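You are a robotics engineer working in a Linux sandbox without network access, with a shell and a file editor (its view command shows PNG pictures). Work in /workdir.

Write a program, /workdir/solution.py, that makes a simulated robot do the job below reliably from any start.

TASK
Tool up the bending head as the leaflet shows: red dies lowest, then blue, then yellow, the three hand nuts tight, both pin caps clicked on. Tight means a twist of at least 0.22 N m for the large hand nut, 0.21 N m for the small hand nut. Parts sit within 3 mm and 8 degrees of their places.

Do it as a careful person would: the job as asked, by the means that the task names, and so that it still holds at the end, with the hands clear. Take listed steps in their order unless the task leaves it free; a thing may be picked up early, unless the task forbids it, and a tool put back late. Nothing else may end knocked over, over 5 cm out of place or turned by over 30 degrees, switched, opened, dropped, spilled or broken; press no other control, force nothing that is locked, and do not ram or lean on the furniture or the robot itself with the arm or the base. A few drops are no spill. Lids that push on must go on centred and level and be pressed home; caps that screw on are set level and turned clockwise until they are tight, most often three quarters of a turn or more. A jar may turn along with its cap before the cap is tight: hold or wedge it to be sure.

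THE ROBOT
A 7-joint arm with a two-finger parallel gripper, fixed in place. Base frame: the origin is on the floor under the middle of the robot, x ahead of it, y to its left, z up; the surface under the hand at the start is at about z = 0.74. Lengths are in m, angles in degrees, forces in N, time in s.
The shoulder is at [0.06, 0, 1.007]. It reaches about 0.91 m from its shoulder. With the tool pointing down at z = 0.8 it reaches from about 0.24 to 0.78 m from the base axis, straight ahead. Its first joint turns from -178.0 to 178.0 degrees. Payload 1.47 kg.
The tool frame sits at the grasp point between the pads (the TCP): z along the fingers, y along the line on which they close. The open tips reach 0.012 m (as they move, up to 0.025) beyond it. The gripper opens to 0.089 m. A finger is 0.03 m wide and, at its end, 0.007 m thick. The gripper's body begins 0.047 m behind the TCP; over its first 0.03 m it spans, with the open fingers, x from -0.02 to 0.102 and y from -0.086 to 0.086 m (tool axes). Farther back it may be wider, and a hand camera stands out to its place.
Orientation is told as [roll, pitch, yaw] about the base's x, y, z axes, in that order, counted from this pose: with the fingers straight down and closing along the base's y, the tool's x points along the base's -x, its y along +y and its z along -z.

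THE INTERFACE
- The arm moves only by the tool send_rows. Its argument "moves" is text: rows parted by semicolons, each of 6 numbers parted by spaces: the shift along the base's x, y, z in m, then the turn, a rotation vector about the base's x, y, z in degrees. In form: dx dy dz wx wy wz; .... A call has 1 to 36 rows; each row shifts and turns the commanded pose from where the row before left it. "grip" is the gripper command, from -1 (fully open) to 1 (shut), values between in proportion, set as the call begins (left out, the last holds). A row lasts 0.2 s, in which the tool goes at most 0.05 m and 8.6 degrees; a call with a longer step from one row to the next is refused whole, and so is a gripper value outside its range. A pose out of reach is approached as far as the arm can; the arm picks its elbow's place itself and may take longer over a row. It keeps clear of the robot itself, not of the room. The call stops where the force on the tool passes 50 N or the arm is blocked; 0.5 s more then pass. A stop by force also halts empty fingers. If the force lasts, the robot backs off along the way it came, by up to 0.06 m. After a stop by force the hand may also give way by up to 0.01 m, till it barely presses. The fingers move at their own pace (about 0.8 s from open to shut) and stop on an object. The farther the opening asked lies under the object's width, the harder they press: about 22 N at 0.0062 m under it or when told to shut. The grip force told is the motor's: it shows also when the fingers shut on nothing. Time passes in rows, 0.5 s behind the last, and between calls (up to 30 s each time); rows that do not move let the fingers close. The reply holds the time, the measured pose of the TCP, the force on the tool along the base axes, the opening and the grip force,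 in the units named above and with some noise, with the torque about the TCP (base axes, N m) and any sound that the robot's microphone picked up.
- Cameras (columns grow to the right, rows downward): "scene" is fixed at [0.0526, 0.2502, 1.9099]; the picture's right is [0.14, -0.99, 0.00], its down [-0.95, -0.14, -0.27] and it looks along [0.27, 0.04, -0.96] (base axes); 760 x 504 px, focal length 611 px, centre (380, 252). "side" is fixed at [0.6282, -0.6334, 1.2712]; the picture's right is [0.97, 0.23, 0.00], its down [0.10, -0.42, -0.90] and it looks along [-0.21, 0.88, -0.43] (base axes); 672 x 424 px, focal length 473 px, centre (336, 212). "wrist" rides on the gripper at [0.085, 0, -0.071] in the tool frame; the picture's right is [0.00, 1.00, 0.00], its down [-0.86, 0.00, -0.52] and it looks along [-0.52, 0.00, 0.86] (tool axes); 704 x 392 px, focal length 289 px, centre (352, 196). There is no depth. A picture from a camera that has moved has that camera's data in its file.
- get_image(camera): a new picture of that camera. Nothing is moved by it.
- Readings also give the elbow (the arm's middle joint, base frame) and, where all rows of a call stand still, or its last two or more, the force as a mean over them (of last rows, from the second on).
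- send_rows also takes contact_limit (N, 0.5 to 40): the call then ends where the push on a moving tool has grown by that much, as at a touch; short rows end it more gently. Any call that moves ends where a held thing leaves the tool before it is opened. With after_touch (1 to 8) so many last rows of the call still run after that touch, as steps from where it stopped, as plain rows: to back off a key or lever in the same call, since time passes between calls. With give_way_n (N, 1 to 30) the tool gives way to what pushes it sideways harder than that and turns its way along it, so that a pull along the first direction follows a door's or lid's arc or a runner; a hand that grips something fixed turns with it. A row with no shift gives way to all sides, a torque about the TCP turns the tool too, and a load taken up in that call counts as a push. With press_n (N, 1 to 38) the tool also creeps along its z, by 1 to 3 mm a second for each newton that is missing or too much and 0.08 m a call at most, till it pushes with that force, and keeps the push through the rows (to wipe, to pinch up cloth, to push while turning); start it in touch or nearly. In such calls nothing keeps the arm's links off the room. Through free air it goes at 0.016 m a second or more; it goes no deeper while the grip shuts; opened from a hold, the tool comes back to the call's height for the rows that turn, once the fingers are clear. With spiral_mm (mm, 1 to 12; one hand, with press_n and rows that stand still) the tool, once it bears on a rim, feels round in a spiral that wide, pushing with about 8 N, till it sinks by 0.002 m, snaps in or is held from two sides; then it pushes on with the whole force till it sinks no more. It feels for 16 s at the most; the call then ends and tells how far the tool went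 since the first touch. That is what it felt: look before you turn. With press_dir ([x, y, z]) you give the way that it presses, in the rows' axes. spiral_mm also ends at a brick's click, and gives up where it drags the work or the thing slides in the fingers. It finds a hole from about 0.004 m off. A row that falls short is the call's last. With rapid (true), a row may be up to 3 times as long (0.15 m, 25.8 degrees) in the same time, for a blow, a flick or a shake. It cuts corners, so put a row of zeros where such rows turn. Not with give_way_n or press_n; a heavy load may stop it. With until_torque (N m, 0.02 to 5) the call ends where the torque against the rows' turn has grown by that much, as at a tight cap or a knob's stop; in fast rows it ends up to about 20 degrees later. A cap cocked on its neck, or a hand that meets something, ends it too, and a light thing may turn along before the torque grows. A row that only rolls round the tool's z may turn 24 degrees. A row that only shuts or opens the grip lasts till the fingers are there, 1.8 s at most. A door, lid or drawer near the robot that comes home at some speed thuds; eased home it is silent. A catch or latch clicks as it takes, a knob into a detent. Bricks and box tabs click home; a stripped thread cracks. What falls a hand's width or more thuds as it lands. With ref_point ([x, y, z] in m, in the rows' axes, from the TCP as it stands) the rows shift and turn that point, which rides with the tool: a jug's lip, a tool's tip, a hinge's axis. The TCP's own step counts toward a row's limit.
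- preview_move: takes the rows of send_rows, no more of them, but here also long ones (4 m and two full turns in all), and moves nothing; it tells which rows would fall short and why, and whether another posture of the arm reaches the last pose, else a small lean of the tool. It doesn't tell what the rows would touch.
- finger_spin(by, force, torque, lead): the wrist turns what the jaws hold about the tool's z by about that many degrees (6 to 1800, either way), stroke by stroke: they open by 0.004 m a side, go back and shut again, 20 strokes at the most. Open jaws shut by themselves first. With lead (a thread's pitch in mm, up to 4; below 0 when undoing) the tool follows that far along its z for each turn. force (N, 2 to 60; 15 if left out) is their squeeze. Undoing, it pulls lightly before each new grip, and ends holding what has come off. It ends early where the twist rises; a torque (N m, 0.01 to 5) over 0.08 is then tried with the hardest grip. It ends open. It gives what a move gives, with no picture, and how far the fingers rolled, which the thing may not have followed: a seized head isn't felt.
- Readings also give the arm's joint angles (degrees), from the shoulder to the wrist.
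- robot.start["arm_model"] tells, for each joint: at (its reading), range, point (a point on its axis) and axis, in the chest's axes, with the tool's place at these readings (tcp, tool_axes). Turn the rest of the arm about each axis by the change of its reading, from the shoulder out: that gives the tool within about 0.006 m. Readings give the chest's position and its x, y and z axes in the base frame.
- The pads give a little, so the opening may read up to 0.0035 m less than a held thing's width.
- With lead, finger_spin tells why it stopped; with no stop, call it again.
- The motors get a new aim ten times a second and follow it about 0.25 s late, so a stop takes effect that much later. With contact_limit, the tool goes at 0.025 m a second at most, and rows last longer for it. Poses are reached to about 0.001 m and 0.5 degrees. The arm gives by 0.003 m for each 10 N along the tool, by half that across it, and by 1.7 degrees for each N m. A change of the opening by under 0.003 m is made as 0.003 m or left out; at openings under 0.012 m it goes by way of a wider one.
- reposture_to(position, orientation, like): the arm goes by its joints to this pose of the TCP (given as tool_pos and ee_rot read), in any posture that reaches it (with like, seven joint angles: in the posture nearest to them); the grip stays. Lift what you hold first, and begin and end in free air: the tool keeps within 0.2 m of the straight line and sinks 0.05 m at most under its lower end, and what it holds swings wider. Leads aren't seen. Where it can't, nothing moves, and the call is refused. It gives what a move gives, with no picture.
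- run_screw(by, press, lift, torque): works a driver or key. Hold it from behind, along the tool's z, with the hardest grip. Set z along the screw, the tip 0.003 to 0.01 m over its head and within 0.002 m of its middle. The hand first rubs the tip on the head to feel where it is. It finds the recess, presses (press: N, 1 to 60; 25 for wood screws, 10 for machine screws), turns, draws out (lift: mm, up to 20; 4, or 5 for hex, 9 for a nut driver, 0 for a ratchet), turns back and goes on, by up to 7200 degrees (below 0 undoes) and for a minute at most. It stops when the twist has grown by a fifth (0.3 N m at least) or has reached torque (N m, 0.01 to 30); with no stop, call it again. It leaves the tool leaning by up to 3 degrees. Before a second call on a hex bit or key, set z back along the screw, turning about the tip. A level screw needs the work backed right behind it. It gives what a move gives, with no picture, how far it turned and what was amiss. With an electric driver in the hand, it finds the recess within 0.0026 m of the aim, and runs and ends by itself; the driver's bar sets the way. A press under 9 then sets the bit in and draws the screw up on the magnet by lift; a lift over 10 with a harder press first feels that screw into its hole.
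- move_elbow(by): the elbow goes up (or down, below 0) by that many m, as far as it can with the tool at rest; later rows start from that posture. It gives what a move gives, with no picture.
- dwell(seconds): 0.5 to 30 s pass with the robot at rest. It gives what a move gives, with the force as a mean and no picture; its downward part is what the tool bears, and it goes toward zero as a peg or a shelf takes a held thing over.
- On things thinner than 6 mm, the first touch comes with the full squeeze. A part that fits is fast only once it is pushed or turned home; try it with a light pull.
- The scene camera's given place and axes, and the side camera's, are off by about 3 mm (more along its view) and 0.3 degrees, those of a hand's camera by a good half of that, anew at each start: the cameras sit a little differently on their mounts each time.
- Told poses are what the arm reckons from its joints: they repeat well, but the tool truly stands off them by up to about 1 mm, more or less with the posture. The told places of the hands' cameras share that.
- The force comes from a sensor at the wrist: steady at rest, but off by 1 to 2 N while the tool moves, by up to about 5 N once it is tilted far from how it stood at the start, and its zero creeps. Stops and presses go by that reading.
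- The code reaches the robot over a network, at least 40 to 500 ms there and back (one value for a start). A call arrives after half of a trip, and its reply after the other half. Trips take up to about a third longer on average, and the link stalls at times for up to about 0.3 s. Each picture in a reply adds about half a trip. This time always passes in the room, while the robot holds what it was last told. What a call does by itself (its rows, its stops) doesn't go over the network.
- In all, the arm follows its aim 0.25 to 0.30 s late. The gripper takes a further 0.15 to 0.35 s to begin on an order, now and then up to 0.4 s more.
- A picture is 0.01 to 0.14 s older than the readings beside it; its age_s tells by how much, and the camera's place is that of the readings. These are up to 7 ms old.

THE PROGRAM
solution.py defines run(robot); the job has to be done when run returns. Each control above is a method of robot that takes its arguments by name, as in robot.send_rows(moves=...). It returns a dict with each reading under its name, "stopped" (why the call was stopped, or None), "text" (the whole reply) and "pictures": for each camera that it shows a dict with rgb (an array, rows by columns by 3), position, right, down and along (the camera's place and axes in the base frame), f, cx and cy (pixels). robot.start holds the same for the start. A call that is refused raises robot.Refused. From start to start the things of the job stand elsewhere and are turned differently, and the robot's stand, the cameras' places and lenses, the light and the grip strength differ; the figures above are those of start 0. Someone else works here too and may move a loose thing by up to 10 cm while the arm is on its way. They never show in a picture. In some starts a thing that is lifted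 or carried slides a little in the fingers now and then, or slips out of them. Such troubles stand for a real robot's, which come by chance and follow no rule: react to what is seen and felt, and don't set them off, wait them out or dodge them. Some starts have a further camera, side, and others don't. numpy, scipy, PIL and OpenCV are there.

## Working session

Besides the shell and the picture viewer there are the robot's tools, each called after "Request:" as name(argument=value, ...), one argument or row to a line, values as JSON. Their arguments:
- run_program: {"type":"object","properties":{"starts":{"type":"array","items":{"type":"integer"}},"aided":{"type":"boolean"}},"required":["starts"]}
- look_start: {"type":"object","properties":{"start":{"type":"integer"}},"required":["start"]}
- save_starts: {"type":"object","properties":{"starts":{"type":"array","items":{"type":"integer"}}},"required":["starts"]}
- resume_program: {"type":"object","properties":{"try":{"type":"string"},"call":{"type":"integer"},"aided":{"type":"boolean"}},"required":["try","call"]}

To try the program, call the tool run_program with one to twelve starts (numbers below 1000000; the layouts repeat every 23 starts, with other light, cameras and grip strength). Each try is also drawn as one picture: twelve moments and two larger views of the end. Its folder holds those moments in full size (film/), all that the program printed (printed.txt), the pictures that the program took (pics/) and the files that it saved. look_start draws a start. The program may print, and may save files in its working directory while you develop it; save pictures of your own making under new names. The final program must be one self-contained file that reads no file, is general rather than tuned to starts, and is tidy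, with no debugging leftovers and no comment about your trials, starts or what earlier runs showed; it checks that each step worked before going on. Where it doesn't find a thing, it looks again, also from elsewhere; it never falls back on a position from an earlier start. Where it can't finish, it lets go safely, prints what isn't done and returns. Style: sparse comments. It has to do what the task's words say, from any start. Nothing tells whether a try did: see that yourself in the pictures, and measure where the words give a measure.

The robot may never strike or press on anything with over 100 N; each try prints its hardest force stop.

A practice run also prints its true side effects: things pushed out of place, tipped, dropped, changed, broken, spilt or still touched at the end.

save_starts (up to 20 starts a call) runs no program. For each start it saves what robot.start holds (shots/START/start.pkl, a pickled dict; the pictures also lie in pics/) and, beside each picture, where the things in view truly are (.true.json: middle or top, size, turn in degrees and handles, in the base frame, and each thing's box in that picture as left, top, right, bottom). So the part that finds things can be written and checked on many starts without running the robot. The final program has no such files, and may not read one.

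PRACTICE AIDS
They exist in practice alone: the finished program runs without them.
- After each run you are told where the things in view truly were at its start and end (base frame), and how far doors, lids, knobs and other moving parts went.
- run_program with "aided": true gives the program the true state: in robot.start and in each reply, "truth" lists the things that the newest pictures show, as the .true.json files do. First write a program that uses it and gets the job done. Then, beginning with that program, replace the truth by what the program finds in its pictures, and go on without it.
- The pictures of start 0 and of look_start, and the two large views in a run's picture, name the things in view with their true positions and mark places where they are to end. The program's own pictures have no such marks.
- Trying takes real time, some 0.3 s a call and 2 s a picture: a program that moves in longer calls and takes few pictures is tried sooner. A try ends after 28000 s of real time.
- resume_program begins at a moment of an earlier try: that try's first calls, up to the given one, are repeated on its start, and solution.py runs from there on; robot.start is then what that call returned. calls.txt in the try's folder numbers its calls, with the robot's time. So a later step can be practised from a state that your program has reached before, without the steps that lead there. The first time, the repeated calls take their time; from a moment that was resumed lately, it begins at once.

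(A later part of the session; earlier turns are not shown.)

```bash
cd /workdir && cat src/e_parts.py src/f_bench.py
```

```text
# ---------------------------------------------------------------- grips and seats

Grip = collections.namedtuple("Grip", "pose width cost direct")
Step = collections.namedtuple("Step", "kind seat rim top catch", defaults=[0.0])
TIGHT = {"small hand nut": 0.21, "large hand nut": 0.22}
THREAD_TURNS = 6


def sides(kind):
    """Ways to take a part: middle, headings, width, top, depth, play along the pads, and if it can be fitted so."""
    around, askew = range(0, 360, 30), [a for a in range(0, 360, 20) if a % 60]
    h = THICKNESS.get(kind.split()[0])
    if "bend" in kind:
        return [((0, 4), (90, 270), 56, h, h, 0, True), ((0, 0), (115, 135, 295, 315), 56, h, h, 0, False),
                ((-5, 8), (0, 180), 72, h, h, 0, False)]
    if "clamp" in kind:
        return [((18.5, 0), (0, 180), 42, h, 15, 0, True), ((7, 0), (90, 270), 46, h, 18, 0, False)]
    if "wiper" in kind:
        return [((0, -5), (0, 180), 32, h, 15, 8, True), ((-14.5, -14), (90, 270), 71, h, 17, 0, False)]
    if "pressure" in kind:
        return [((0, 5), (0, 180), 32, h, 14, 30, True)]
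    return {"tie bar": [((x, 0), (0, 180), 28, 16, 11, 22, True) for x in (-26, 26)],
            "drive pin": [((0, 0), around, 18, 107.5, 17, 0, True)],
            "pin cap": [((0, 0), around, 18, 18, 12, 0, True)],
            "small hand nut": [((0, 0), around[::2], 26, 26.5, 11, 0, True), ((0, 0), askew, 28, 26.5, 11, 0, False)],
            "large hand nut": [((0, 0), around[::2], 37, 26.5, 11, 0, True), ((0, 0), askew, 40, 26.5, 11, 0, False)]}[kind]


@functools.cache
def grips(kind):
    """Tool poses in the part's frame, the plainest first. Leaning ones serve to fetch a part to a better place."""
    found = []
    for (x, y), headings, width, top, depth, play, direct in sides(kind):
        rolls = (0, 7, -7, 14, -14, 21, -21, 28, -28) if play or "clamp" in kind else (0,)
        pitches = (0, 8, -8, 16, -16, 24, -24, 32, 40, 48, 56)
        for heading, pitch, roll, slide in itertools.product(headings, pitches, rolls, {0, play, -play}):
            up, over = np.abs(np.sin(np.radians([pitch, roll])))
            z = max(top - depth + 10 * up, 1.5 + 16 * up + (width / 2 + 12) * over)
            if z + width / 2 * over - 15 * up > top - 5:
                continue
            pose = (flat(x, y, z, heading) @ shift(slide + 12 * up * np.sign(pitch)) @ down(0, pitch, roll)
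                    @ shift(z=-tip_depth(width)))
            plain = kind == "drive pin" or direct and not (pitch or roll or slide)
            found.append(Grip(pose, width, abs(pitch) + 2.5 * abs(roll) + 0.6 * abs(slide) + 50 * (not plain), plain))
    return sorted(found, key=lambda grip: grip.cost)


def leaflet_steps():
    """The parts in order with their seats on the head.

    A part meets its guide at rim and is free above top; a snap or a thread catches it that far over its seat.
    """
    def stack(die, place, rim, top):
        floors = PLATE + np.cumsum([0, *THICKNESS.values()])
        return [Step(f"{colour} {die} die", shift(*place, z), rim, top) for colour, z in zip(THICKNESS, floors)]

    return [*stack("bend", SPINDLE, 131.5, 145),
            Step("drive pin", shift(*DRIVE_HOLE, STACK - 86.5), STACK, STACK),
            *stack("clamp", SLOT, 120.5, 121),
            *stack("wiper", SQUARE_POST, 117, 128),
            *stack("pressure", np.mean(PINS, 0), 132.5, 134),
            *[Step("pin cap", shift(*pin, STACK), 132.5, 134, 2.5) for pin in PINS],
            Step("small hand nut", shift(*SQUARE_POST, STACK), 127.5, 128, 8),
            Step("tie bar", flat(*np.array(TIE_POST) / 2, STACK, bearing(TIE_POST)), 131.5, 145),
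            *[Step("large hand nut", shift(*post, BAR_TOP), 144.5, 145, 9.5) for post in (SPINDLE, TIE_POST)]]


def gap(points, things):
    """How near the points come to any of the things."""
    least = 100.0
    for thing in things:
        near = points[np.hypot(*(points[:, :2] - thing.middle[:2]).T) < thing.shape.radius + 65]
        if len(near):
            least = min(least, thing.distance(near).min())
    return least


def overlap(a, b):
    return any(one.distance(np.r_[other.middle[:2], one.pose[2, 3] + 6][None])[0] < min(other.shape.radius, 12) - 3
               for one, other in ((a, b), (b, a)))


# ---------------------------------------------------------------- looking and moving

class Setback(Exception):
    """Something went wrong that a fresh try at the step may put right."""


class Failure(Exception):
    """The job cannot go on."""


class Bench:
    """What is known of the bench, and moves that keep clear of it."""

    def __init__(self, robot):
        self.robot, self.arm = robot, Arm(robot)
        self.solve = self.arm.kinematics.solve
        self.lens, self.table = np.eye(4), 740.0
        self.head = None
        self.fixed, self.fitted, self.loose = [], [], []
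        self.column = Thing("column", shift(*SHOULDER[:2], 700))
        self.wanted = {step.kind for step in leaflet_steps()}
        self.held = None
        self.ground = np.zeros((0, 2))

    def view(self, camera="wrist"):
        picture = self.robot.get_image(camera=camera)["pictures"][camera]
        if camera != "wrist":
            return View(picture)
        view = View(picture, self.arm.opening)
        view.pose = view.pose @ self.lens
        return view

    def obstacles(self, but=None):
        loose = [thing for thing in self.loose if thing is not but]
        stands = [Thing("stand", shift(z=-5) @ thing.pose) for thing in self.loose if thing.kind == "drive pin"]
        return [self.column, *self.fixed, *self.fitted, *loose, *stands]

    def clearance(self, T, opening, things):
        hand = apply(T, hand_points(round(opening)))
        return min(gap(hand, things), hand[:, 2].min() - self.table + 1.5)

    def posture(self, T):
        """The joint angles for this pose, if it is in reach with the forearm clear of tall things."""
        joints = self.solve(T)
        if joints is not None and gap(self.arm.kinematics.forearm(joints), self.fixed + self.fitted) > 58:
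            return joints
        return None

    def headroom(self, T, things):
        """How far to raise this pose so that the hand and its load pass over everything."""
        points = apply(T, hand_points(round(self.arm.opening)))
        if self.held:
            points = np.vstack([points, apply(T @ self.held.pose, self.held.shape.hull)])
        lift = max(0.0, self.table + 60 - points[:, 2].min())
        while lift < 330 and gap(points + (0, 0, lift), things) < 14:
            lift += 10
        return lift

    def within_reach(self, polar):
        for _ in range(20):
            if self.solve(from_polar(polar), 180) is not None:
                break
            polar = polar + np.eye(6)[1] * 6 * np.sign(480 - polar[1])
        return from_polar(polar)

    def travel(self, goal):
        """Swing round the shoulder to the goal, as high as the things on the way call for."""
        arm = self.arm
        a, b = to_polar(arm.aim), to_polar(goal)
        b[0] = a[0] + wrap(b[0] - a[0])
        a[3] = wrap(a[3] + arm.joints[6]) - arm.joints[6]
        n = int(max(np.abs(b - a) / (3, 30, 60, 7, 7, 7))) + 1
        way = np.linspace(a, b, n + 1)
        tall = [thing for thing in self.obstacles() if thing.shape.middle[2] > 25 or thing in self.fitted]
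        tall.remove(self.column)
        needs = way[:, 2] + [self.headroom(from_polar(p), tall) for p in way]
        needs = np.max(needs - 20 * np.maximum(np.abs(np.arange(n + 1)[:, None] - np.arange(n + 1)) - 1, 0), 1)
        way[:, 2] = np.minimum(np.maximum.accumulate(needs), np.maximum.accumulate(needs[::-1])[::-1])
        path = spaced([arm.aim, *map(self.within_reach, way), goal], 36)
        if not arm.follow(path + [goal] * 2):
            raise Setback("the move was stopped: " + str(arm.reply["stopped"]))
        arm.settle()

    def lookout(self, target, distance, heading, pitch):
        """The tool pose whose camera looks at the target."""
        T = down(heading, pitch)
        return shift(*(target - apply(T @ LENS, (0, -0.08 * distance, distance)))) @ T

    def look_over(self, target, distance):
        """A view of the target from above, or from as near to above as the arm gets."""
        side = bearing(target[:2] - SHOULDER[:2])
        for farther, pitch in itertools.product((0, 60, 120), (31, 20, 42, 8, 54, -5, 66)):
            T = self.lookout(target, distance + farther, side, pitch)
            if self.posture(T) is not None and self.clearance(T, self.arm.opening, self.obstacles()) > 30:
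                self.travel(T)
                return self.view()
        return None

    def find_head(self):
        arm = self.arm
        side = to_polar(arm.aim)[0]
        for swing in (0, 45, -45, 85, -85):
            T = from_polar(np.array([side + swing, 470, 1130, 0, 0, -25]))
            if not arm.jump(T, self.solve(T)):
                raise Failure("the arm was stopped on its way to look")
            views = [self.view(camera) for camera in ("scene", "wrist")]
            plans = [Plan(view, view.on_plane(view.centre, self.table + 25), 750) for view in views]
            heads = [head for plan in plans for head in plan.find("head", self.table)]
            self.head = max(heads, key=lambda head: head.score, default=None)
            if self.head and self.head.score > 0.45:
                self.fixed = [self.head]
                self.find_leaflet(plans)
                return
        raise Failure("the bending head was not found")

    def find_leaflet(self, plans):
        leaflets = [thing for thing in self.fixed if thing.kind == "leaflet"]
        leaflets += [thing for plan in plans for thing in plan.find("leaflet", self.table) if thing.score > 0.4]
        self.fixed = [self.head, *sorted(leaflets, key=lambda thing: -thing.score)[:1]]

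    def calibrate(self):
        """Fit the head and the hand camera's mount together, from views all round."""
        head = self.head
        view = self.look_over(apply(head.pose, (0, 60, 0)), 400)
        if view:
            plan = Plan(view, apply(head.pose, (0, 100, 25)), 400)
            head.pose = max(plan.find("head", self.table) + [Thing("head", head.pose, 0.3)], key=lambda t: t.score).pose
            self.find_leaflet([plan])
        views = []
        for heading, pitch in ((90, 28), (140, -12), (185, 0), (150, 25), (90, 0), (35, 22), (-5, 0)):
            T = self.lookout(apply(head.pose, (5, 0, 90)), 215, yaw_of(head.pose) + heading, pitch)
            if self.posture(T) is not None and self.clearance(T, self.arm.opening, self.fixed) > 12:
                self.travel(T)
                views.append(self.view())
        head.pose, share, step = align(head.shape, head.pose, views, (8, 8, 8, 0, 0, 2), (12, 8, 5, 3, 2, 1.5, 1.5),
                                       lens_freedom=(2, 2, 3, 0.3, 0.3, 0.3))
        if len(views) < 3 or share < 0.5:
            raise Failure("the bending head could not be measured")
        self.lens, self.table = nudge(np.eye(4), step), head.pose[2, 3]
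        self.ground = apply(head.pose, head.shape.corners[0])[:, :2]

    def may_lie(self, thing):
        x, y, _ = apply(inv(self.head.pose), thing.middle)
        return (abs(x) < 700 and abs(y) < 420 and gap(thing.middle[None], [self.column]) > 50
                and not any(overlap(thing, other) for other in self.fixed))

    def take_in(self, view, centre, reach):
        """Bring the list of loose things up to date from a view; returns those that it shows."""
        plan = Plan(view, np.r_[centre[:2], self.table + 25], reach)
        screens = self.fixed + self.fitted
        seen = []
        for kind in sorted(self.wanted):
            floor, count = self.table + 5 * (kind == "drive pin"), 3 + 2 * (SHAPES[kind].probes[0][0] == "dark")
            seen += [thing for thing in plan.find(kind, floor, count, screens) if thing.score > 0.5 and self.may_lie(thing)]
        unseen = [thing for thing in self.loose if not plan.shows(thing, screens + self.loose)]
        self.loose = []
        for thing in sorted(seen + unseen, key=lambda t: -t.score - 0.004 * t.shape.radius + 0.2 * (t in unseen)):
            stands = [other for other in self.obstacles() if other.kind == "stand" and thing.kind != "drive pin"]
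            if not any(overlap(thing, other) for other in self.loose + stands):
                self.loose.append(thing)
        return [thing for thing in self.loose if thing in seen]

    def survey(self, kind=None):
        """Look over the whole bench, or until a thing of this kind shows."""
        places = [(-380, 100), (-380, -130), (0, -190), (380, -130), (380, 100), (0, 130)]
        for place in places:
            target = apply(self.head.pose, (*place, 0))
            view = self.look_over(target, 340)
            if view:
                self.take_in(view, target, 340)
            if any(thing.kind == kind for thing in self.loose):
                return

    def locate(self, kind):
        if not any(thing.kind == kind for thing in self.loose):
            self.survey(kind)
        if not any(thing.kind == kind for thing in self.loose):
            self.take_in(self.view("scene"), self.head.middle, 700)
        found = [thing for thing in self.loose if thing.kind == kind]
        if not found:
            raise Setback(f"the {kind} was not found")
        return max(found, key=lambda thing: thing.score)
```

```bash
cd /workdir && cat src/g_job.py
```

```text
# ---------------------------------------------------------------- the job

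RELEASE = 6.0
STANDOFF = 70.0


class Job(Bench):
    def __init__(self, robot):
        super().__init__(robot)
        self.steps = leaflet_steps()
        self.width, self.tried = 0.0, []

    def fitting(self, step, hold, width):
        """For a part held so: its goal and how far above that the hand must let go, or None if it can't be done."""
        folds, options = min(SHAPES[step.kind].folds, 12), []
        for k in range(folds):
            goal = self.head.pose @ step.seat @ turn(z=360 * k / folds)
            end = goal @ inv(hold)
            options.append((abs(wrap(to_polar(end)[3])), goal, end))
        for _, goal, end in sorted(options, key=lambda option: option[0]):
            if self.posture(end) is None or self.posture(shift(z=step.top + 15 - step.seat[2, 3]) @ end) is None:
                continue
            for short in range(0, 46 if step.seat[2, 3] < 100 else 1, 2):
                if self.clearance(shift(z=short) @ end, width + RELEASE, [self.head, *self.fitted]) > 1:
                    return goal, short
        return None

    def choose_grip(self, thing, step):
        """The best grip that has room, with the opening to come in with."""
        things, best = self.obstacles(but=thing), (np.inf, None, None)
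        for grip in grips(thing.kind):
            if grip.cost >= best[0]:
                break
            T = thing.pose @ grip.pose
            joints = self.posture(T)
            if joints is None or self.posture(self.lifted(T, thing)) is None:
                continue
            cost = grip.cost + 0.03 * abs(joints[6]) + 0.02 * np.linalg.norm(between(self.arm.aim, T)[3:])
            cost += sum(30 for tried in self.tried if np.linalg.norm(between(tried, T)) < 12)
            if cost >= best[0]:
                continue
            room, spare = max((min(3, *(self.clearance(T @ shift(z=-back), grip.width + spare, things)
                                        for back in (0, 20, 45))), spare) for spare in (12, 7))
            if room < 1.5:
                continue
            cost += 4 * (3 - room) + 12 - spare
            if grip.direct:
                fitting = step and self.fitting(step, inv(grip.pose), grip.width)
                if not fitting and thing.kind == "drive pin":
                    continue
                cost += 0.3 * fitting[1] if fitting else 50
                grip = grip._replace(direct=bool(fitting))
            if cost < best[0]:
                best = cost, grip, grip.width + spare
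        return best[1:]

    @staticmethod
    def lifted(T, thing):
        return shift(z=45 if thing.kind == "drive pin" else 15) @ T

    def pick(self, thing, step):
        """Look at the thing from close by and lift it; returns the grip taken."""
        arm, seen_from = self.arm, None
        for _ in range(4):
            grip, opening = self.choose_grip(thing, step)
            if grip:
                T = thing.pose @ grip.pose
                standoff = T @ shift(z=-STANDOFF)
                if seen_from is not None and np.linalg.norm(between(seen_from, standoff)) < 25:
                    break
                if self.solve(standoff) is None:
                    standoff = self.within_reach(to_polar(standoff))
                arm.grip(opening)
                self.travel(standoff)
                view, seen_from = self.view(), T @ shift(z=-STANDOFF)
            elif seen_from is None:
                view, seen_from = self.look_over(thing.middle, 200), arm.aim
            else:
                return None
            self.loose.remove(thing)
            seen = [other for other in self.take_in(view, thing.middle, 200) if other.kind == thing.kind] if view else []
            if not seen:
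                raise Setback(f"the {thing.kind} is not where it was")
            thing = min(seen, key=lambda other: np.linalg.norm(other.middle - thing.middle) - 200 * other.score)
        else:
            raise Setback(f"the {thing.kind} keeps changing its place")
        if abs(arm.opening - opening) > 3:
            arm.grip(opening)
        if not (arm.line(T @ shift(z=-38)) and arm.feel(T, 6)):
            self.tried.append(T)
            arm.line(standoff)
            raise Setback(f"the hand touched something on its way to the {thing.kind}")
        arm.grip(0)
        if abs(arm.opening - grip.width) > (2.5 if grip.direct else 9):
            self.tried.append(T)
            arm.grip(opening)
            arm.line(standoff)
            raise Setback(f"the {thing.kind} was not gripped")
        self.loose.remove(thing)
        self.ground = np.vstack([self.ground, thing.middle[:2]])
        hold = inv(arm.pose) @ thing.pose
        hold[1, 3] = inv(grip.pose)[1, 3]
        self.held, self.width = Thing(thing.kind, hold), arm.opening
        if thing.kind == "drive pin":
            self.fixed.append(Thing("stand", shift(z=-5) @ thing.pose))
        arm.line(self.lifted(arm.aim, thing), 8)
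        self.check_hold()
        return grip

    def check_hold(self):
        if self.arm.lost or self.arm.opening < self.width - 8:
            raise Setback(f"the {self.held.kind} slipped out of the hand")

    def free_places(self, near):
        """Places among those where things have lain, so surely on the bench, the nearest and roomiest first."""
        known = np.vstack([self.ground, *(thing.middle[:2] for thing in self.loose)])
        outline = cv2.convexHull(known.astype(np.float32))
        places, things = [], self.obstacles()
        for x, y in itertools.product(range(-480, 481, 20), range(-280, 241, 20)):
            place = apply(self.head.pose, (x, y, 0))
            radius = np.linalg.norm(place[:2] - SHOULDER[:2])
            if 330 < radius < 670 and cv2.pointPolygonTest(outline, tuple(place[:2]), True) > 25:
                room = min(gap(place[None] + (0, 0, 5), things), 65)
                places.append((np.linalg.norm(place - near) - 12 * room, place))
        return [place for _, place in sorted(places, key=lambda item: item[0])]

    def set_down(self, step):
        """Put the held part down at a free place from which it can be taken up properly."""
        arm, held = self.arm, self.held
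        now = arm.aim @ held.pose
        things = self.obstacles()
        for place, swing in itertools.product(self.free_places(now[:3, 3])[:60], (0, 30, -30, 60, -60, 90, -90, 135, -135)):
            thing = Thing(held.kind, shift(*place) @ turn(z=yaw_of(now) + swing) @ shift(*-held.shape.middle[:2]))
            T = thing.pose @ inv(held.pose)
            if (gap(apply(thing.pose, held.shape.hull), things) < 16 or self.solve(T, 125) is None
                    or self.posture(shift(z=60) @ T) is None
                    or min(gap(apply(T @ shift(z=-back), hand_points(round(self.width + 12))), things) for back in (0, 40)) < 10):
                continue
            grip = step and self.choose_grip(thing, step)[0]
            if not step or grip and grip.direct:
                break
        else:
            raise Failure(f"there is no room to put down the {held.kind}")
        self.travel(shift(z=60) @ T)
        self.check_hold()
        arm.line(shift(z=14) @ T)
        arm.feel(shift(z=-1) @ T, 4, 2.5)
        self.let_go(10)
        arm.line(arm.aim @ shift(z=-45), 15)
        self.loose.append(thing)

    def let_go(self, spare=RELEASE):
        self.arm.grip(self.width + spare)
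        self.held = None

    def take(self, step):
        """Take the step's part, first moving it or a neighbour if it can't be taken properly where it lies."""
        for _ in range(4):
            thing = self.locate(step.kind)
            grip = self.pick(thing, step)
            if grip and grip.direct:
                return
            if grip:
                self.set_down(step)
                continue
            others = [other for other in self.loose if other.kind not in (step.kind, "drive pin")]
            other = min(others, key=lambda t: np.linalg.norm(t.middle - thing.middle) - t.shape.radius, default=None)
            if not (other and np.linalg.norm(other.middle - thing.middle) < 120 and self.pick(other, None)):
                break
            self.set_down(None)
        raise Setback(f"the {step.kind} cannot be gripped")

    def measure_hold(self):
        """See how the part lies in the fingers, where it may have swung or slid; returns the change."""
        held, tool = self.held, self.arm.pose
        view, expected, found = self.view(), tool @ held.pose, []
        spin = 2 * (held.shape.folds < 360)
        pads = tool @ shift(z=tip_depth(self.width) - 10)
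        for swing, slide in itertools.product((0, 8, -8, 16, -16, 24, -24), (0, 5, 10)):
            T = pads @ shift(z=slide) @ turn(y=swing) @ inv(pads) @ expected
            found.append(align(held.shape, T, [view], (2, 2, 2, 3, 3, spin), (10, 6, 3, 2, 1.5, 1.5))[:2])
            T, share = max(found, key=lambda fit: fit[1])
            if share > 0.64:
                break
        if np.linalg.norm(between(expected, T)[3:5]) < 1.3:
            level = nudge(T, np.r_[0, 0, 0, between(T, expected)[3:5], 0])
            T, share, _ = align(held.shape, level, [view], (1, 1, 1, 0, 0, spin), (2, 1.5, 1.5))
        held.pose, held.score = inv(tool) @ T, share
        return between(expected, T)

    def lower(self, step, end, short):
        """Feed the part down its guide, feeling round for the way in where it catches; True once it is down."""
        arm, seat = self.arm, step.seat[2, 3]
        rim, low = step.rim - seat, short if short else -1.0
        for radius in (0.9, 1.4, 2.0, 1.2, None):
            heights = [(arm.aim - end)[2, 3]]
            while heights[-1] > low:
                slow = rim - 4 < heights[-1] < rim + 5 or heights[-1] < 4
                heights.append(max(low, heights[-1] - (1.5 if slow else 4.5)))
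            done = arm.follow([shift(z=z) @ end for z in heights[1:]], contact_limit=5)
            self.check_hold()
            left = (arm.pose - end)[2, 3]
            if done or left < max(short, step.catch) + 1.8:
                return True
            if radius is None:
                return False
            pressed = shift(z=left - 1.2) @ end
            turns = [(radius * min(1, (k + 4) / 12), np.radians(40 * k)) for k in range(19)]
            arm.follow([pressed, *(shift(r * np.cos(a), r * np.sin(a)) @ pressed for r, a in turns), pressed])

    def bring(self, step):
        """Hold the part just over its guide; returns the tool's pose at the seat and how far short to stop."""
        for _ in range(2):
            fitting = self.fitting(step, self.held.pose, self.width)
            if not fitting:
                break
            goal, short = fitting
            self.travel(shift(z=step.top + 15 - step.seat[2, 3]) @ goal @ inv(self.held.pose))
            self.check_hold()
            change = self.measure_hold()
            if self.held.score < 0.5:
                break
            if np.linalg.norm(change) < 3:
                end = goal @ inv(self.held.pose)
                self.arm.line(shift(z=step.top + 4 - step.seat[2, 3]) @ end)
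                return end, short
        raise Setback(f"the {step.kind} has shifted in the hand")

    def withdraw(self):
        hand = apply(self.arm.aim, hand_points(round(self.arm.opening)))
        self.arm.line(shift(z=max(5, self.table + 170 - hand[:, 2].min())) @ self.arm.aim, 15)

    def inspect(self, step):
        """Where the part sits on its guide, seen from above; None if it doesn't show there."""
        goal, shape = self.head.pose @ step.seat, SHAPES[step.kind]
        self.travel(shift(*apply(goal, shape.middle)[:2], self.table + 215) @ down(heading_of(self.arm.aim)) @ shift(-50))
        view, screens, found = self.view(), [self.head, *self.fitted], []
        yaws = range(0, 60, 12) if shape.folds == 6 else (0, -6, 6) if "bend" in step.kind else (0,)
        for height in np.arange(0, step.rim - step.seat[2, 3] + 3, 5):
            for yaw in yaws:
                T, share, _ = align(shape, goal @ flat(0, 0, height, yaw), [view], (1, 1, 2, 0, 0, 4 * (shape.folds < 360)),
                                    (6, 4, 2, 1.5, 1.5), screens)
                found.append(Thing(step.kind, T, share))
            best = max(found, key=lambda thing: thing.score)
            if best.score > 0.85:
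                break
        return best if best.score > 0.55 else None

    def seated(self, step, thing):
        folds = SHAPES[step.kind].folds
        off = between(self.head.pose @ step.seat, thing.pose)
        return np.hypot(*off[:2]) < 2.5 and abs(off[2]) < 2.5 and (folds > 2 or abs(wrap(off[5], 360 / folds)) < 7)

    def square_up(self, step):
        """Pinch a bend die's tab so that its hole lies over the one in the plate."""
        arm = self.arm
        tab = self.head.pose @ step.seat @ shift(-10, 45, THICKNESS[step.kind.split()[0]])
        for depth in (13, 10, 7, 5):
            T = tab @ shift(z=tip_depth(36) - depth) @ down(90)
            if self.clearance(T, 47, [self.head]) > 1.5:
                break
        arm.grip(47)
        self.travel(shift(z=self.table + 190 - T[2, 3]) @ T)
        arm.line(shift(z=25) @ T, 15)
        arm.feel(T, 5, 3)
        arm.grip(0)
        arm.grip(43)
        self.withdraw()

    def click_on(self, step, end, clicks):
        """Press a cap home, first in the grip and then, if need be, with the finger tips."""
        arm = self.arm
        arm.feel(shift(z=-6) @ end, 28, 1.5)
        self.let_go()
        self.withdraw()
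        if arm.clicks == clicks:
            top = self.head.pose @ step.seat @ shift(z=18 + tip_depth(0)) @ down(heading_of(inv(self.head.pose) @ arm.aim))
            arm.grip(0)
            self.travel(shift(z=20) @ top)
            arm.feel(shift(z=-12) @ top, 34, 2)
            self.withdraw()

    def start_thread(self, step, end):
        """Give the nut a third of a turn and try it with a light pull; True if the thread has taken it."""
        arm, hold = self.arm, self.held.pose
        nut = shift(z=(arm.pose - end)[2, 3] - 0.3) @ end @ hold
        arm.follow([nut @ flat(0, 0, -a / 240, -a) @ inv(hold) for a in np.arange(7.5, 121, 7.5)])
        return not arm.feel(shift(z=4) @ arm.aim, 4, 1)

    def screw_down(self, step):
        arm, seat = self.arm, self.head.pose @ step.seat
        self.let_go(9)
        T = shift(*seat[:2, 3], arm.pose[2, 3]) @ down(heading_of(arm.aim))
        arm.follow([T @ turn(z=-a) for a in range(0, 121, 8)])
        for _ in range(4):
            if not arm.spin(360 * THREAD_TURNS / 2 + 60, step.catch / THREAD_TURNS, 0.3):
                break
        twist = self.tighten()
        self.withdraw()
        if twist < 1.2 * TIGHT[step.kind]:
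            raise Setback(f"the {step.kind} is not tight")

    def tighten(self):
        """Turn the nut on in small steps, well past the twist asked for; returns the twist reached."""
        arm = self.arm
        zero = arm.twist
        arm.grip(0)
        self.width, twists = arm.opening, [0.0]
        while len(twists) < 14 and min(twists[-2:]) < 0.34 and arm.opening < self.width + 1.4:
            arm.follow([arm.aim @ turn(z=1 if twists[-1] > 0.4 else 2)] * 2)
            twists.append(arm.twist - zero)
        self.let_go(9)
        return max(map(min, twists, twists[1:]))

    def put_on(self, step):
        """Set the held part on its guide and let go of it there."""
        clicks = self.arm.clicks
        for _ in range(4):
            end, short = self.bring(step)
            if self.lower(step, end, short) and (step.kind not in TIGHT or self.start_thread(step, end)):
                break
            self.arm.line(shift(z=step.top + 15 - step.seat[2, 3]) @ end, 8)
        else:
            raise Setback(f"the {step.kind} does not go on")
        if step.kind in TIGHT:
            self.screw_down(step)
        elif step.kind == "pin cap":
            self.click_on(step, end, clicks)
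        else:
            self.let_go()
            self.withdraw()

    def fit(self, step):
        self.take(step)
        self.put_on(step)
        thing = self.inspect(step)
        for _ in range(3):
            if not thing or "bend" not in step.kind or abs(between(self.head.pose, thing.pose)[5]) < 0.8:
                break
            self.square_up(step)
            thing = self.inspect(step)
        if not thing or not self.seated(step, thing):
            raise Failure(f"the {step.kind} is not on its seat")
        self.fitted.append(thing)

    def recover(self, step):
        if self.held and (self.arm.lost or self.arm.opening < self.width - 8):
            self.let_go(20)
            self.arm.line(shift(z=max(5, self.table + 120 - self.arm.aim[2, 3])) @ self.arm.aim)
            view = self.look_over(np.r_[self.arm.aim[:2, 3], self.table], 260)
            if view:
                self.take_in(view, self.arm.aim[:3, 3], 300)
        if self.held:
            self.set_down(step)

    def prepare(self):
        self.arm.grip(FULL_OPENING)
        self.find_head()
        self.calibrate()
        self.survey()

    def do(self, step):
        for _ in range(6):
            try:
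                self.fit(step)
                self.wanted = {later.kind for later in self.steps[len(self.fitted):]}
                return
            except Setback as setback:
                print(f"Trying again: {setback}.")
                self.recover(step)
        raise Failure(f"the {step.kind} could not be fitted")
```

```bash
cd /workdir && cat dev/wrap.py dev/rep.py dev/plan.py lg.sh dev/det.py tmp/t.py; ls runs
```

```text
import sys,pickle,time,traceback; sys.path.insert(0,'/workdir/dev')
from dbg import overlay
np.set_printoptions(precision=2,suppress=True,linewidth=200)
class Proxy:
    def __init__(s,r): s.r=r; s.n=0; s.start=r.start; s.Refused=r.Refused; s.log=open('log.txt','w',buffering=1); s.job=None; s.pics=[]
    def __getattr__(s,name):
        f=getattr(s.r,name)
        def call(**k):
            s.n+=1; r=f(**k)
            if 'tool_pos' in r:
                p=np.array(r['tool_pos'])*1000; j=s.job
                if j is not None and j.head is not None: p=apply(inv(j.head.pose),p)
                extra=[l for l in r['text'].split('\n') if l and not l.startswith(('time','tool_pos','ee_rot','ft_force','torque','gripper_width','grasp_force','joint','elbow','chest','mean force'))]; extra=[e.replace(': the force on the tool changed by as much as was asked; the commanded pose now lies on the row\'s line, as far along as the tool got',' touch') for e in extra]
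                print(s.n,'%.1f'%r['time'],name if name!='send_rows' else sys._getframe(3).f_code.co_name,k.get('moves','').count(';')+1,{a:round(float(b),2) for a,b in k.items() if a not in('moves','like','position','orientation')} or '',p.round(1),'F',r['ft_force'],'M',r['torque'],'w',round(r['gripper_width']*1000,1),r['grasp_force'],'q',np.round(r['joint angles']).astype(int),extra or '',file=s.log)
            elif 'pictures' in r:
                print(s.n,name,k,file=s.log)
            return r
        return call
def say(*a): print('   #',*a,file=PX.log)
def hd(j,T): return apply(inv(j.head.pose),T[:3,3]).round(2)
class Dev(Job):
    def travel(s,goal):
        st=s.arm.settle; s.arm.settle=lambda:(np.abs(between(s.arm.pose,s.arm.aim)[:3]).max()>.9 and say('off',between(s.arm.pose,s.arm.aim)),st())
        try: super().travel(goal)
        finally: del s.arm.settle
    def view(s,camera='wrist'):
        v=super().view(camera); s.last=v
        PX.pics.append((PX.n,camera,cv2.imencode('.png',v.rgb)[1],v.pose,v.f,v.centre,s.arm.opening,s.arm.pose,s.held and (s.held.kind,s.held.pose))); return v
    def snap(s,things,tag,screens=()):
        v=s.last; im=overlay(v,[(t.shape,t.pose,[o for o in screens if o is not t]) for t in things],1.3)
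        for t in things: cv2.putText(im,'%s %.2f'%(''.join(w[0] for w in t.kind.split()),t.score),tuple(np.clip(v.project(t.middle)*1.3+(12,0),-999,9999).astype(int).tolist()),0,.45,(0,255,255),1)
        cv2.imwrite('%04d_%s.jpg'%(PX.n,tag.replace(' ','_')),im)
    def take_in(s,view,centre,reach):
        t=time.time(); r=super().take_in(view,centre,reach); s.snap(r,'look'); say('look %.1fs'%(time.time()-t),[(''.join(w[0] for w in t.kind.split()),round(float(t.score),2)) for t in r],'known',len(s.loose)); return r
    def calibrate(s):
        h=s.head.pose; super().calibrate(); say('head',s.head.pose[:3,3],yaw_of(s.head.pose),between(h,s.head.pose),'lens',between(np.eye(4),s.lens),[(t.kind,round(float(t.score),2)) for t in s.fixed]); s.last.pose=s.last.pose@s.lens; s.snap(s.fixed,'calib')
    def choose_grip(s,thing,step):
        t=time.time(); g,o=super().choose_grip(thing,step)
        if sys._getframe(1).f_code.co_name=='pick': say('grip',thing.kind,apply(inv(s.head.pose),thing.middle).round(),g and (to_polar(thing.pose@g.pose).round(),g.cost,g.direct,o),'%.1fs'%(time.time()-t))
        return g,o
    def measure_hold(s):
        c=super().measure_hold(); R=s.arm.pose[:3,:3].T; say('hold',s.held.kind,'change(tool)',R@c[:3],R@c[3:],'%.2f'%s.held.score); s.snap([Thing(s.held.kind,s.arm.pose@s.held.pose,s.held.score)],'hold '+s.held.kind); return c
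    def lower(s,step,end,short):
        n=PX.n; r=super().lower(step,end,short); say('lower',step.kind,'end',apply(inv(s.head.pose),end[:3,3]),'short',short,r,'calls',PX.n-n); return r
    def inspect(s,step):
        t=super().inspect(step)
        if not t: say('seat',step.kind,None); s.snap([],'noseat'); return t
        say('seat',step.kind,between(step.seat,inv(s.head.pose)@t.pose),'%.2f'%t.score); s.snap([t],'seat '+step.kind,[s.head,*s.fitted]); return t
    def tighten(s):
        r=super().tighten(); say('twist',r); return r
    def screw_down(s,step):
        if not globals().get('NOSPIN'): return super().screw_down(step)
        s.let_go(9); s.withdraw()
    def seated(s,step,t): return globals().get('NOSPIN') and step.kind in TIGHT or super().seated(step,t)
    def recover(s,step):
        say('RECOVER',sys.exc_info()[1]); s.dump('r%d'%PX.n); cv2.imwrite('%04d_rec.jpg'%PX.n,s.view().rgb[:,:,::-1]); super().recover(step)
    def dump(s,tag):
        d={k:v for k,v in s.__dict__.items() if k not in('robot','arm','solve','last','steps')}
        enc=lambda v:('T',v.kind,v.pose,v.score) if isinstance(v,Thing) else [enc(x) for x in v] if isinstance(v,list) else v
        a={k:v for k,v in s.arm.__dict__.items() if k not in('robot','kinematics','reply')}
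        pickle.dump(({k:enc(v) for k,v in d.items()},a,{k:v for k,v in PX.start0.items() if k!='pictures'},PX.n),open('state_%s.pkl'%tag,'wb')); say('STATE',tag,'call',PX.n)
def revive(robot,path):
    d,a,st,n=pickle.load(open(path,'rb')); PX.start=PX.start0=st; PX.n=n; j=Dev(PX); j.arm.__dict__.update(a)
    if not a: j.arm.rest(); j.arm.aim=j.arm.pose
    dec=lambda v:Thing(*v[1:]) if isinstance(v,tuple) and v[0]=='T' else [dec(x) for x in v] if isinstance(v,list) else v
    j.__dict__.update({k:dec(v) for k,v in d.items()}); j.head=j.fixed[0]; return j
def run(robot):
    global PX
    PX=Proxy(robot); PX.start0=robot.start; t0=time.time()
    try:
        if RESUME: PX.job=j=revive(robot,RESUME)
        else: PX.job=j=Dev(PX); j.prepare()
        while len(j.fitted)<min(UNTIL,len(j.steps)):
            j.dump(len(j.fitted)); j.do(j.steps[len(j.fitted)])
        j.dump(len(j.fitted))
        if 'extra' in globals(): extra(j)
        print('fitted',len(j.fitted))
    except Exception: print(traceback.format_exc()[-900:])
    finally: pickle.dump(PX.pics,open('pics.pkl','wb')); print('calls',PX.n,'real %.0f s'%(time.time()-t0))
import sys,os; sys.path.insert(0,'/workdir/dev')
from data import *
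from dbg import overlay
g=load(sorted(f for f in os.listdir('/workdir/src') if f.endswith('.py'))); globals().update(g)
def job(run,tag):
    d,a,st,n=pickle.load(open(f'/workdir/runs/{run}/state_{tag}.pkl','rb'))
    j=Job(type('R',(),dict(start=st))); j.arm.__dict__.update(a)
    dec=lambda v:Thing(*v[1:]) if isinstance(v,tuple) and v[0]=='T' else [dec(x) for x in v] if isinstance(v,list) else v
    j.__dict__.update({k:dec(v) for k,v in d.items()}); j.head=j.fixed[0]; return j
def pics(run):
    out={}
    for n,cam,png,pose,f,c,op,tool,held in pickle.load(open(f'/workdir/runs/{run}/pics.pkl','rb')):
        out[n]=(png,pose,f,c,op if cam=='wrist' else None,tool,held)
    return out
def mkview(p):
    png,pose,f,c,op=p[:5]
    return View(dict(rgb=cv2.imdecode(png,1),f=f,cx=c[0]+.5,cy=c[1]+.5,position=pose[:3,3]/1000,right=pose[:3,0],down=pose[:3,1],along=pose[:3,2]),op)
def ab(t): return ''.join(w[0] for w in t.kind.split())
import sys,os; sys.path.insert(0,'/workdir/dev')
from data import *
g=load(sorted(os.listdir('/workdir/src'))); globals().update(g)
D=pickle.load(open('/workdir/tmp/det.pkl','rb'))
for s in map(int,sys.argv[1:]):
    st=start(s); j=Job(type('R',(),dict(start=st))); d=[Thing(*x) for x in D[s] if x[0]!='stand']
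    if not d or d[0].kind!='head': print(s,'no head'); continue
    j.head=d[0]; j.fixed=d[:2]; TP=truth_poses(truth(s),g)
    j.loose=[Thing(k,T) for k,T in TP.items()]
    for t in sorted(d,key=lambda t:-t.score):
        if t.kind in('pin cap','large hand nut') and t.score>.8 and j.may_lie(t) and not any(overlap(t,o) or np.linalg.norm(t.middle-o.middle)<25 for o in j.obstacles()): j.loose.append(t)
    j.ground=np.array([t.middle[:2] for t in j.loose]); line=''; t0=time.time()
    for step in j.steps:
        c=[t for t in j.loose if t.kind==step.kind]; nm=''.join(w[0] for w in step.kind.split())
        if c:
            t=c[0]; grip,o=j.choose_grip(t,step)
            if not grip:
                line+=' %s:NONE'%nm
                print(nm,apply(inv(j.head.pose),t.middle))
                n=0
                for gr in grips(t.kind):
                    T=t.pose@gr.pose
                    if j.solve(T) is not None and n<8:
                        n+=1; print('   ',gr.cost,to_polar(T).round(),j.posture(T) is not None,j.posture(j.lifted(T,t)) is not None,[(o.kind,round(j.clearance(T,gr.width+7,[o]),1)) for o in j.obstacles(t) if gap(apply(T,hand_points(round(gr.width+7))),[o])<2],j.clearance(T,gr.width+7,[]),gr.direct and j.fitting(step,inv(gr.pose),gr.width) is not None)
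            elif not grip.direct or grip.cost or o-grip.width<10:
                p=to_polar(t.pose@grip.pose); line+=' %s:%s r%.0f c%.0f lean%.0f sp%.0f'%(nm,'D' if grip.direct else 'F',p[1],grip.cost,np.hypot(*p[4:]),o-grip.width)
            if s==0 and grip and grip.direct: line+=' %s short %d'%(nm,j.fitting(step,inv(grip.pose),grip.width)[1])
            j.loose.remove(t)
            if t.kind=='drive pin': j.fixed.append(Thing('stand',t.pose))
        j.fitted.append(Thing(step.kind,j.head.pose@step.seat))
    print(s,line,'%.1fs'%(time.time()-t0))
#!/bin/bash
# lg.sh RUN [from-pattern] [to-pattern]
f=$(ls -d /workdir/runs/$1*|head -1)/log.txt
sed -n "/${2:-.}/,/${3:-ZZZZ}/p" $f | grep -v "# look \|get_image" | sed 's/q \[[^]]*\]//' | cut -c1-${W:-300}
import sys; sys.path.insert(0,'/workdir/dev')
from data import *
from dbg import overlay
g=load(['a_geom.py','b_arm.py','c_vision.py','d_search.py']); globals().update(g)
ims=[]; out={}
for s in map(int,sys.argv[1:]):
    st=start(s); TP=truth_poses(truth(s),g); t0=time.time()
    v=View(st['pictures']['scene']); c=v.on_plane(v.centre,765); P=Plan(v,c,750); t1=time.time()
    H=P.find('head',740,3); t2=time.time(); L=P.find('leaflet',740,2); t3=time.time()
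    print(s,'head',[(round(h.score,2),h.pose[:2,3].round().tolist(),round(yaw_of(h.pose))) for h in H],'leaf',[(round(h.score,2),(inv(H[0].pose)@h.pose)[:2,3].round().tolist(),round(yaw_of(inv(H[0].pose)@h.pose))) for h in L if H])
    scr=[x[0] for x in (H,L) if x and x[0].score>.2]; things=[]; line=''
    for k in SHAPES:
        if k in('head','leaflet'): continue
        F=P.find(k,745 if k=='drive pin' else 740,6 if k in('pin cap','large hand nut') else 3,scr); things+=F
        if k in TP:
            ok=[f.score for f in F if np.linalg.norm(between(f.pose,TP[k])[:2])<12 and abs(wrap(yaw_of(f.pose)-yaw_of(TP[k]),360/f.shape.folds))<12]
            bad=[f.score for f in F if f.score not in ok]
            line+=' %s %.2f/%.2f'%(''.join(w[0] for w in k.split()),max(ok,default=0),max(bad,default=0))
        else: line+=' %s %s'%(k,np.round([f.score for f in F],2))
    print('   ',line,'t %.1f %.1f %.1f %.1f'%(t1-t0,t2-t1,t3-t2,time.time()-t3))
    im=overlay(v,[(t.shape,t.pose) for t in scr+things if t.score>.3],1.3)
    for t in things:
        if t.score>.15: cv2.putText(im,'%s %.2f'%(''.join(w[0] for w in t.kind.split()),t.score),tuple((v.project(t.middle)*1.3+(12,0)).astype(int).tolist()),0,.4,(0,255,255),1)
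    ims.append(lab(im,s)); out[s]=[(t.kind,t.pose,t.score) for t in scr+things]
mont(ims[:6],2,'/workdir/tmp/a.png'); pickle.dump(out,open('/workdir/tmp/det.pkl','wb'))
import sys; sys.path.insert(0,'/workdir/dev')
from rep import *
ims=[]
for s,tag,kind in ((4,'r53','red bend die'),(5,'r79','blue bend die'),(8,'r67','blue bend die'),(9,'r43','red bend die'),(13,'r40','red bend die')):
    run='019_start%d'%s; j=job(run,tag); P=pics(run); j.loose=[t for t in j.loose if t.kind!=kind]; best=None
    for n in [n for n in P if n>int(tag[1:]) and P[n][4] is not None][1:8]:
        v=mkview(P[n]); c=v.on_plane(v.centre,j.table+25); t0=time.time(); pl=Plan(v,c,340); things=j.obstacles()[1:]
        odd=pl.oddments(things); line=[]
        for m,size in odd:
            if size>90: line.append('big'); continue
            near=[t for t in things if np.linalg.norm((t.middle-m)[:2])<t.shape.radius+120]
            t=best_fit(kind,[pl],lying_poses(SHAPES[kind],np.r_[m[:2],j.table]),max(15,.5*size),near,4)
            line.append((m[:2].round().tolist(),round(size),round(t.score,2)))
            if best is None or t.score>best[0].score: best=(t,v)
        print(s,n,'%.1fs'%(time.time()-t0),line)
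    if best:
        t,v=best; u=v.project(t.middle); ims.append(cv2.resize(overlay(v,[(t.shape.whole,t.pose)],4,np.r_[u-45,u+45]),(360,360))); print('BEST',t.middle,t.pose[2,:3])
cv2.imwrite('tmp/a.png',np.hstack(ims))
003_start0
004_start0
005_start0
006_start0
007_start0
008_start0
009_start0
010_start0
011_start0
012_start0
013_start0
014_start0
015_start1
015_start2
015_start3
015_start4
016_start4
017_start1
018_start1
019_start10
019_start11
019_start12
019_start13
019_start14
019_start15
019_start4
019_start5
019_start6
019_start7
019_start8
019_start9
020_start6
```

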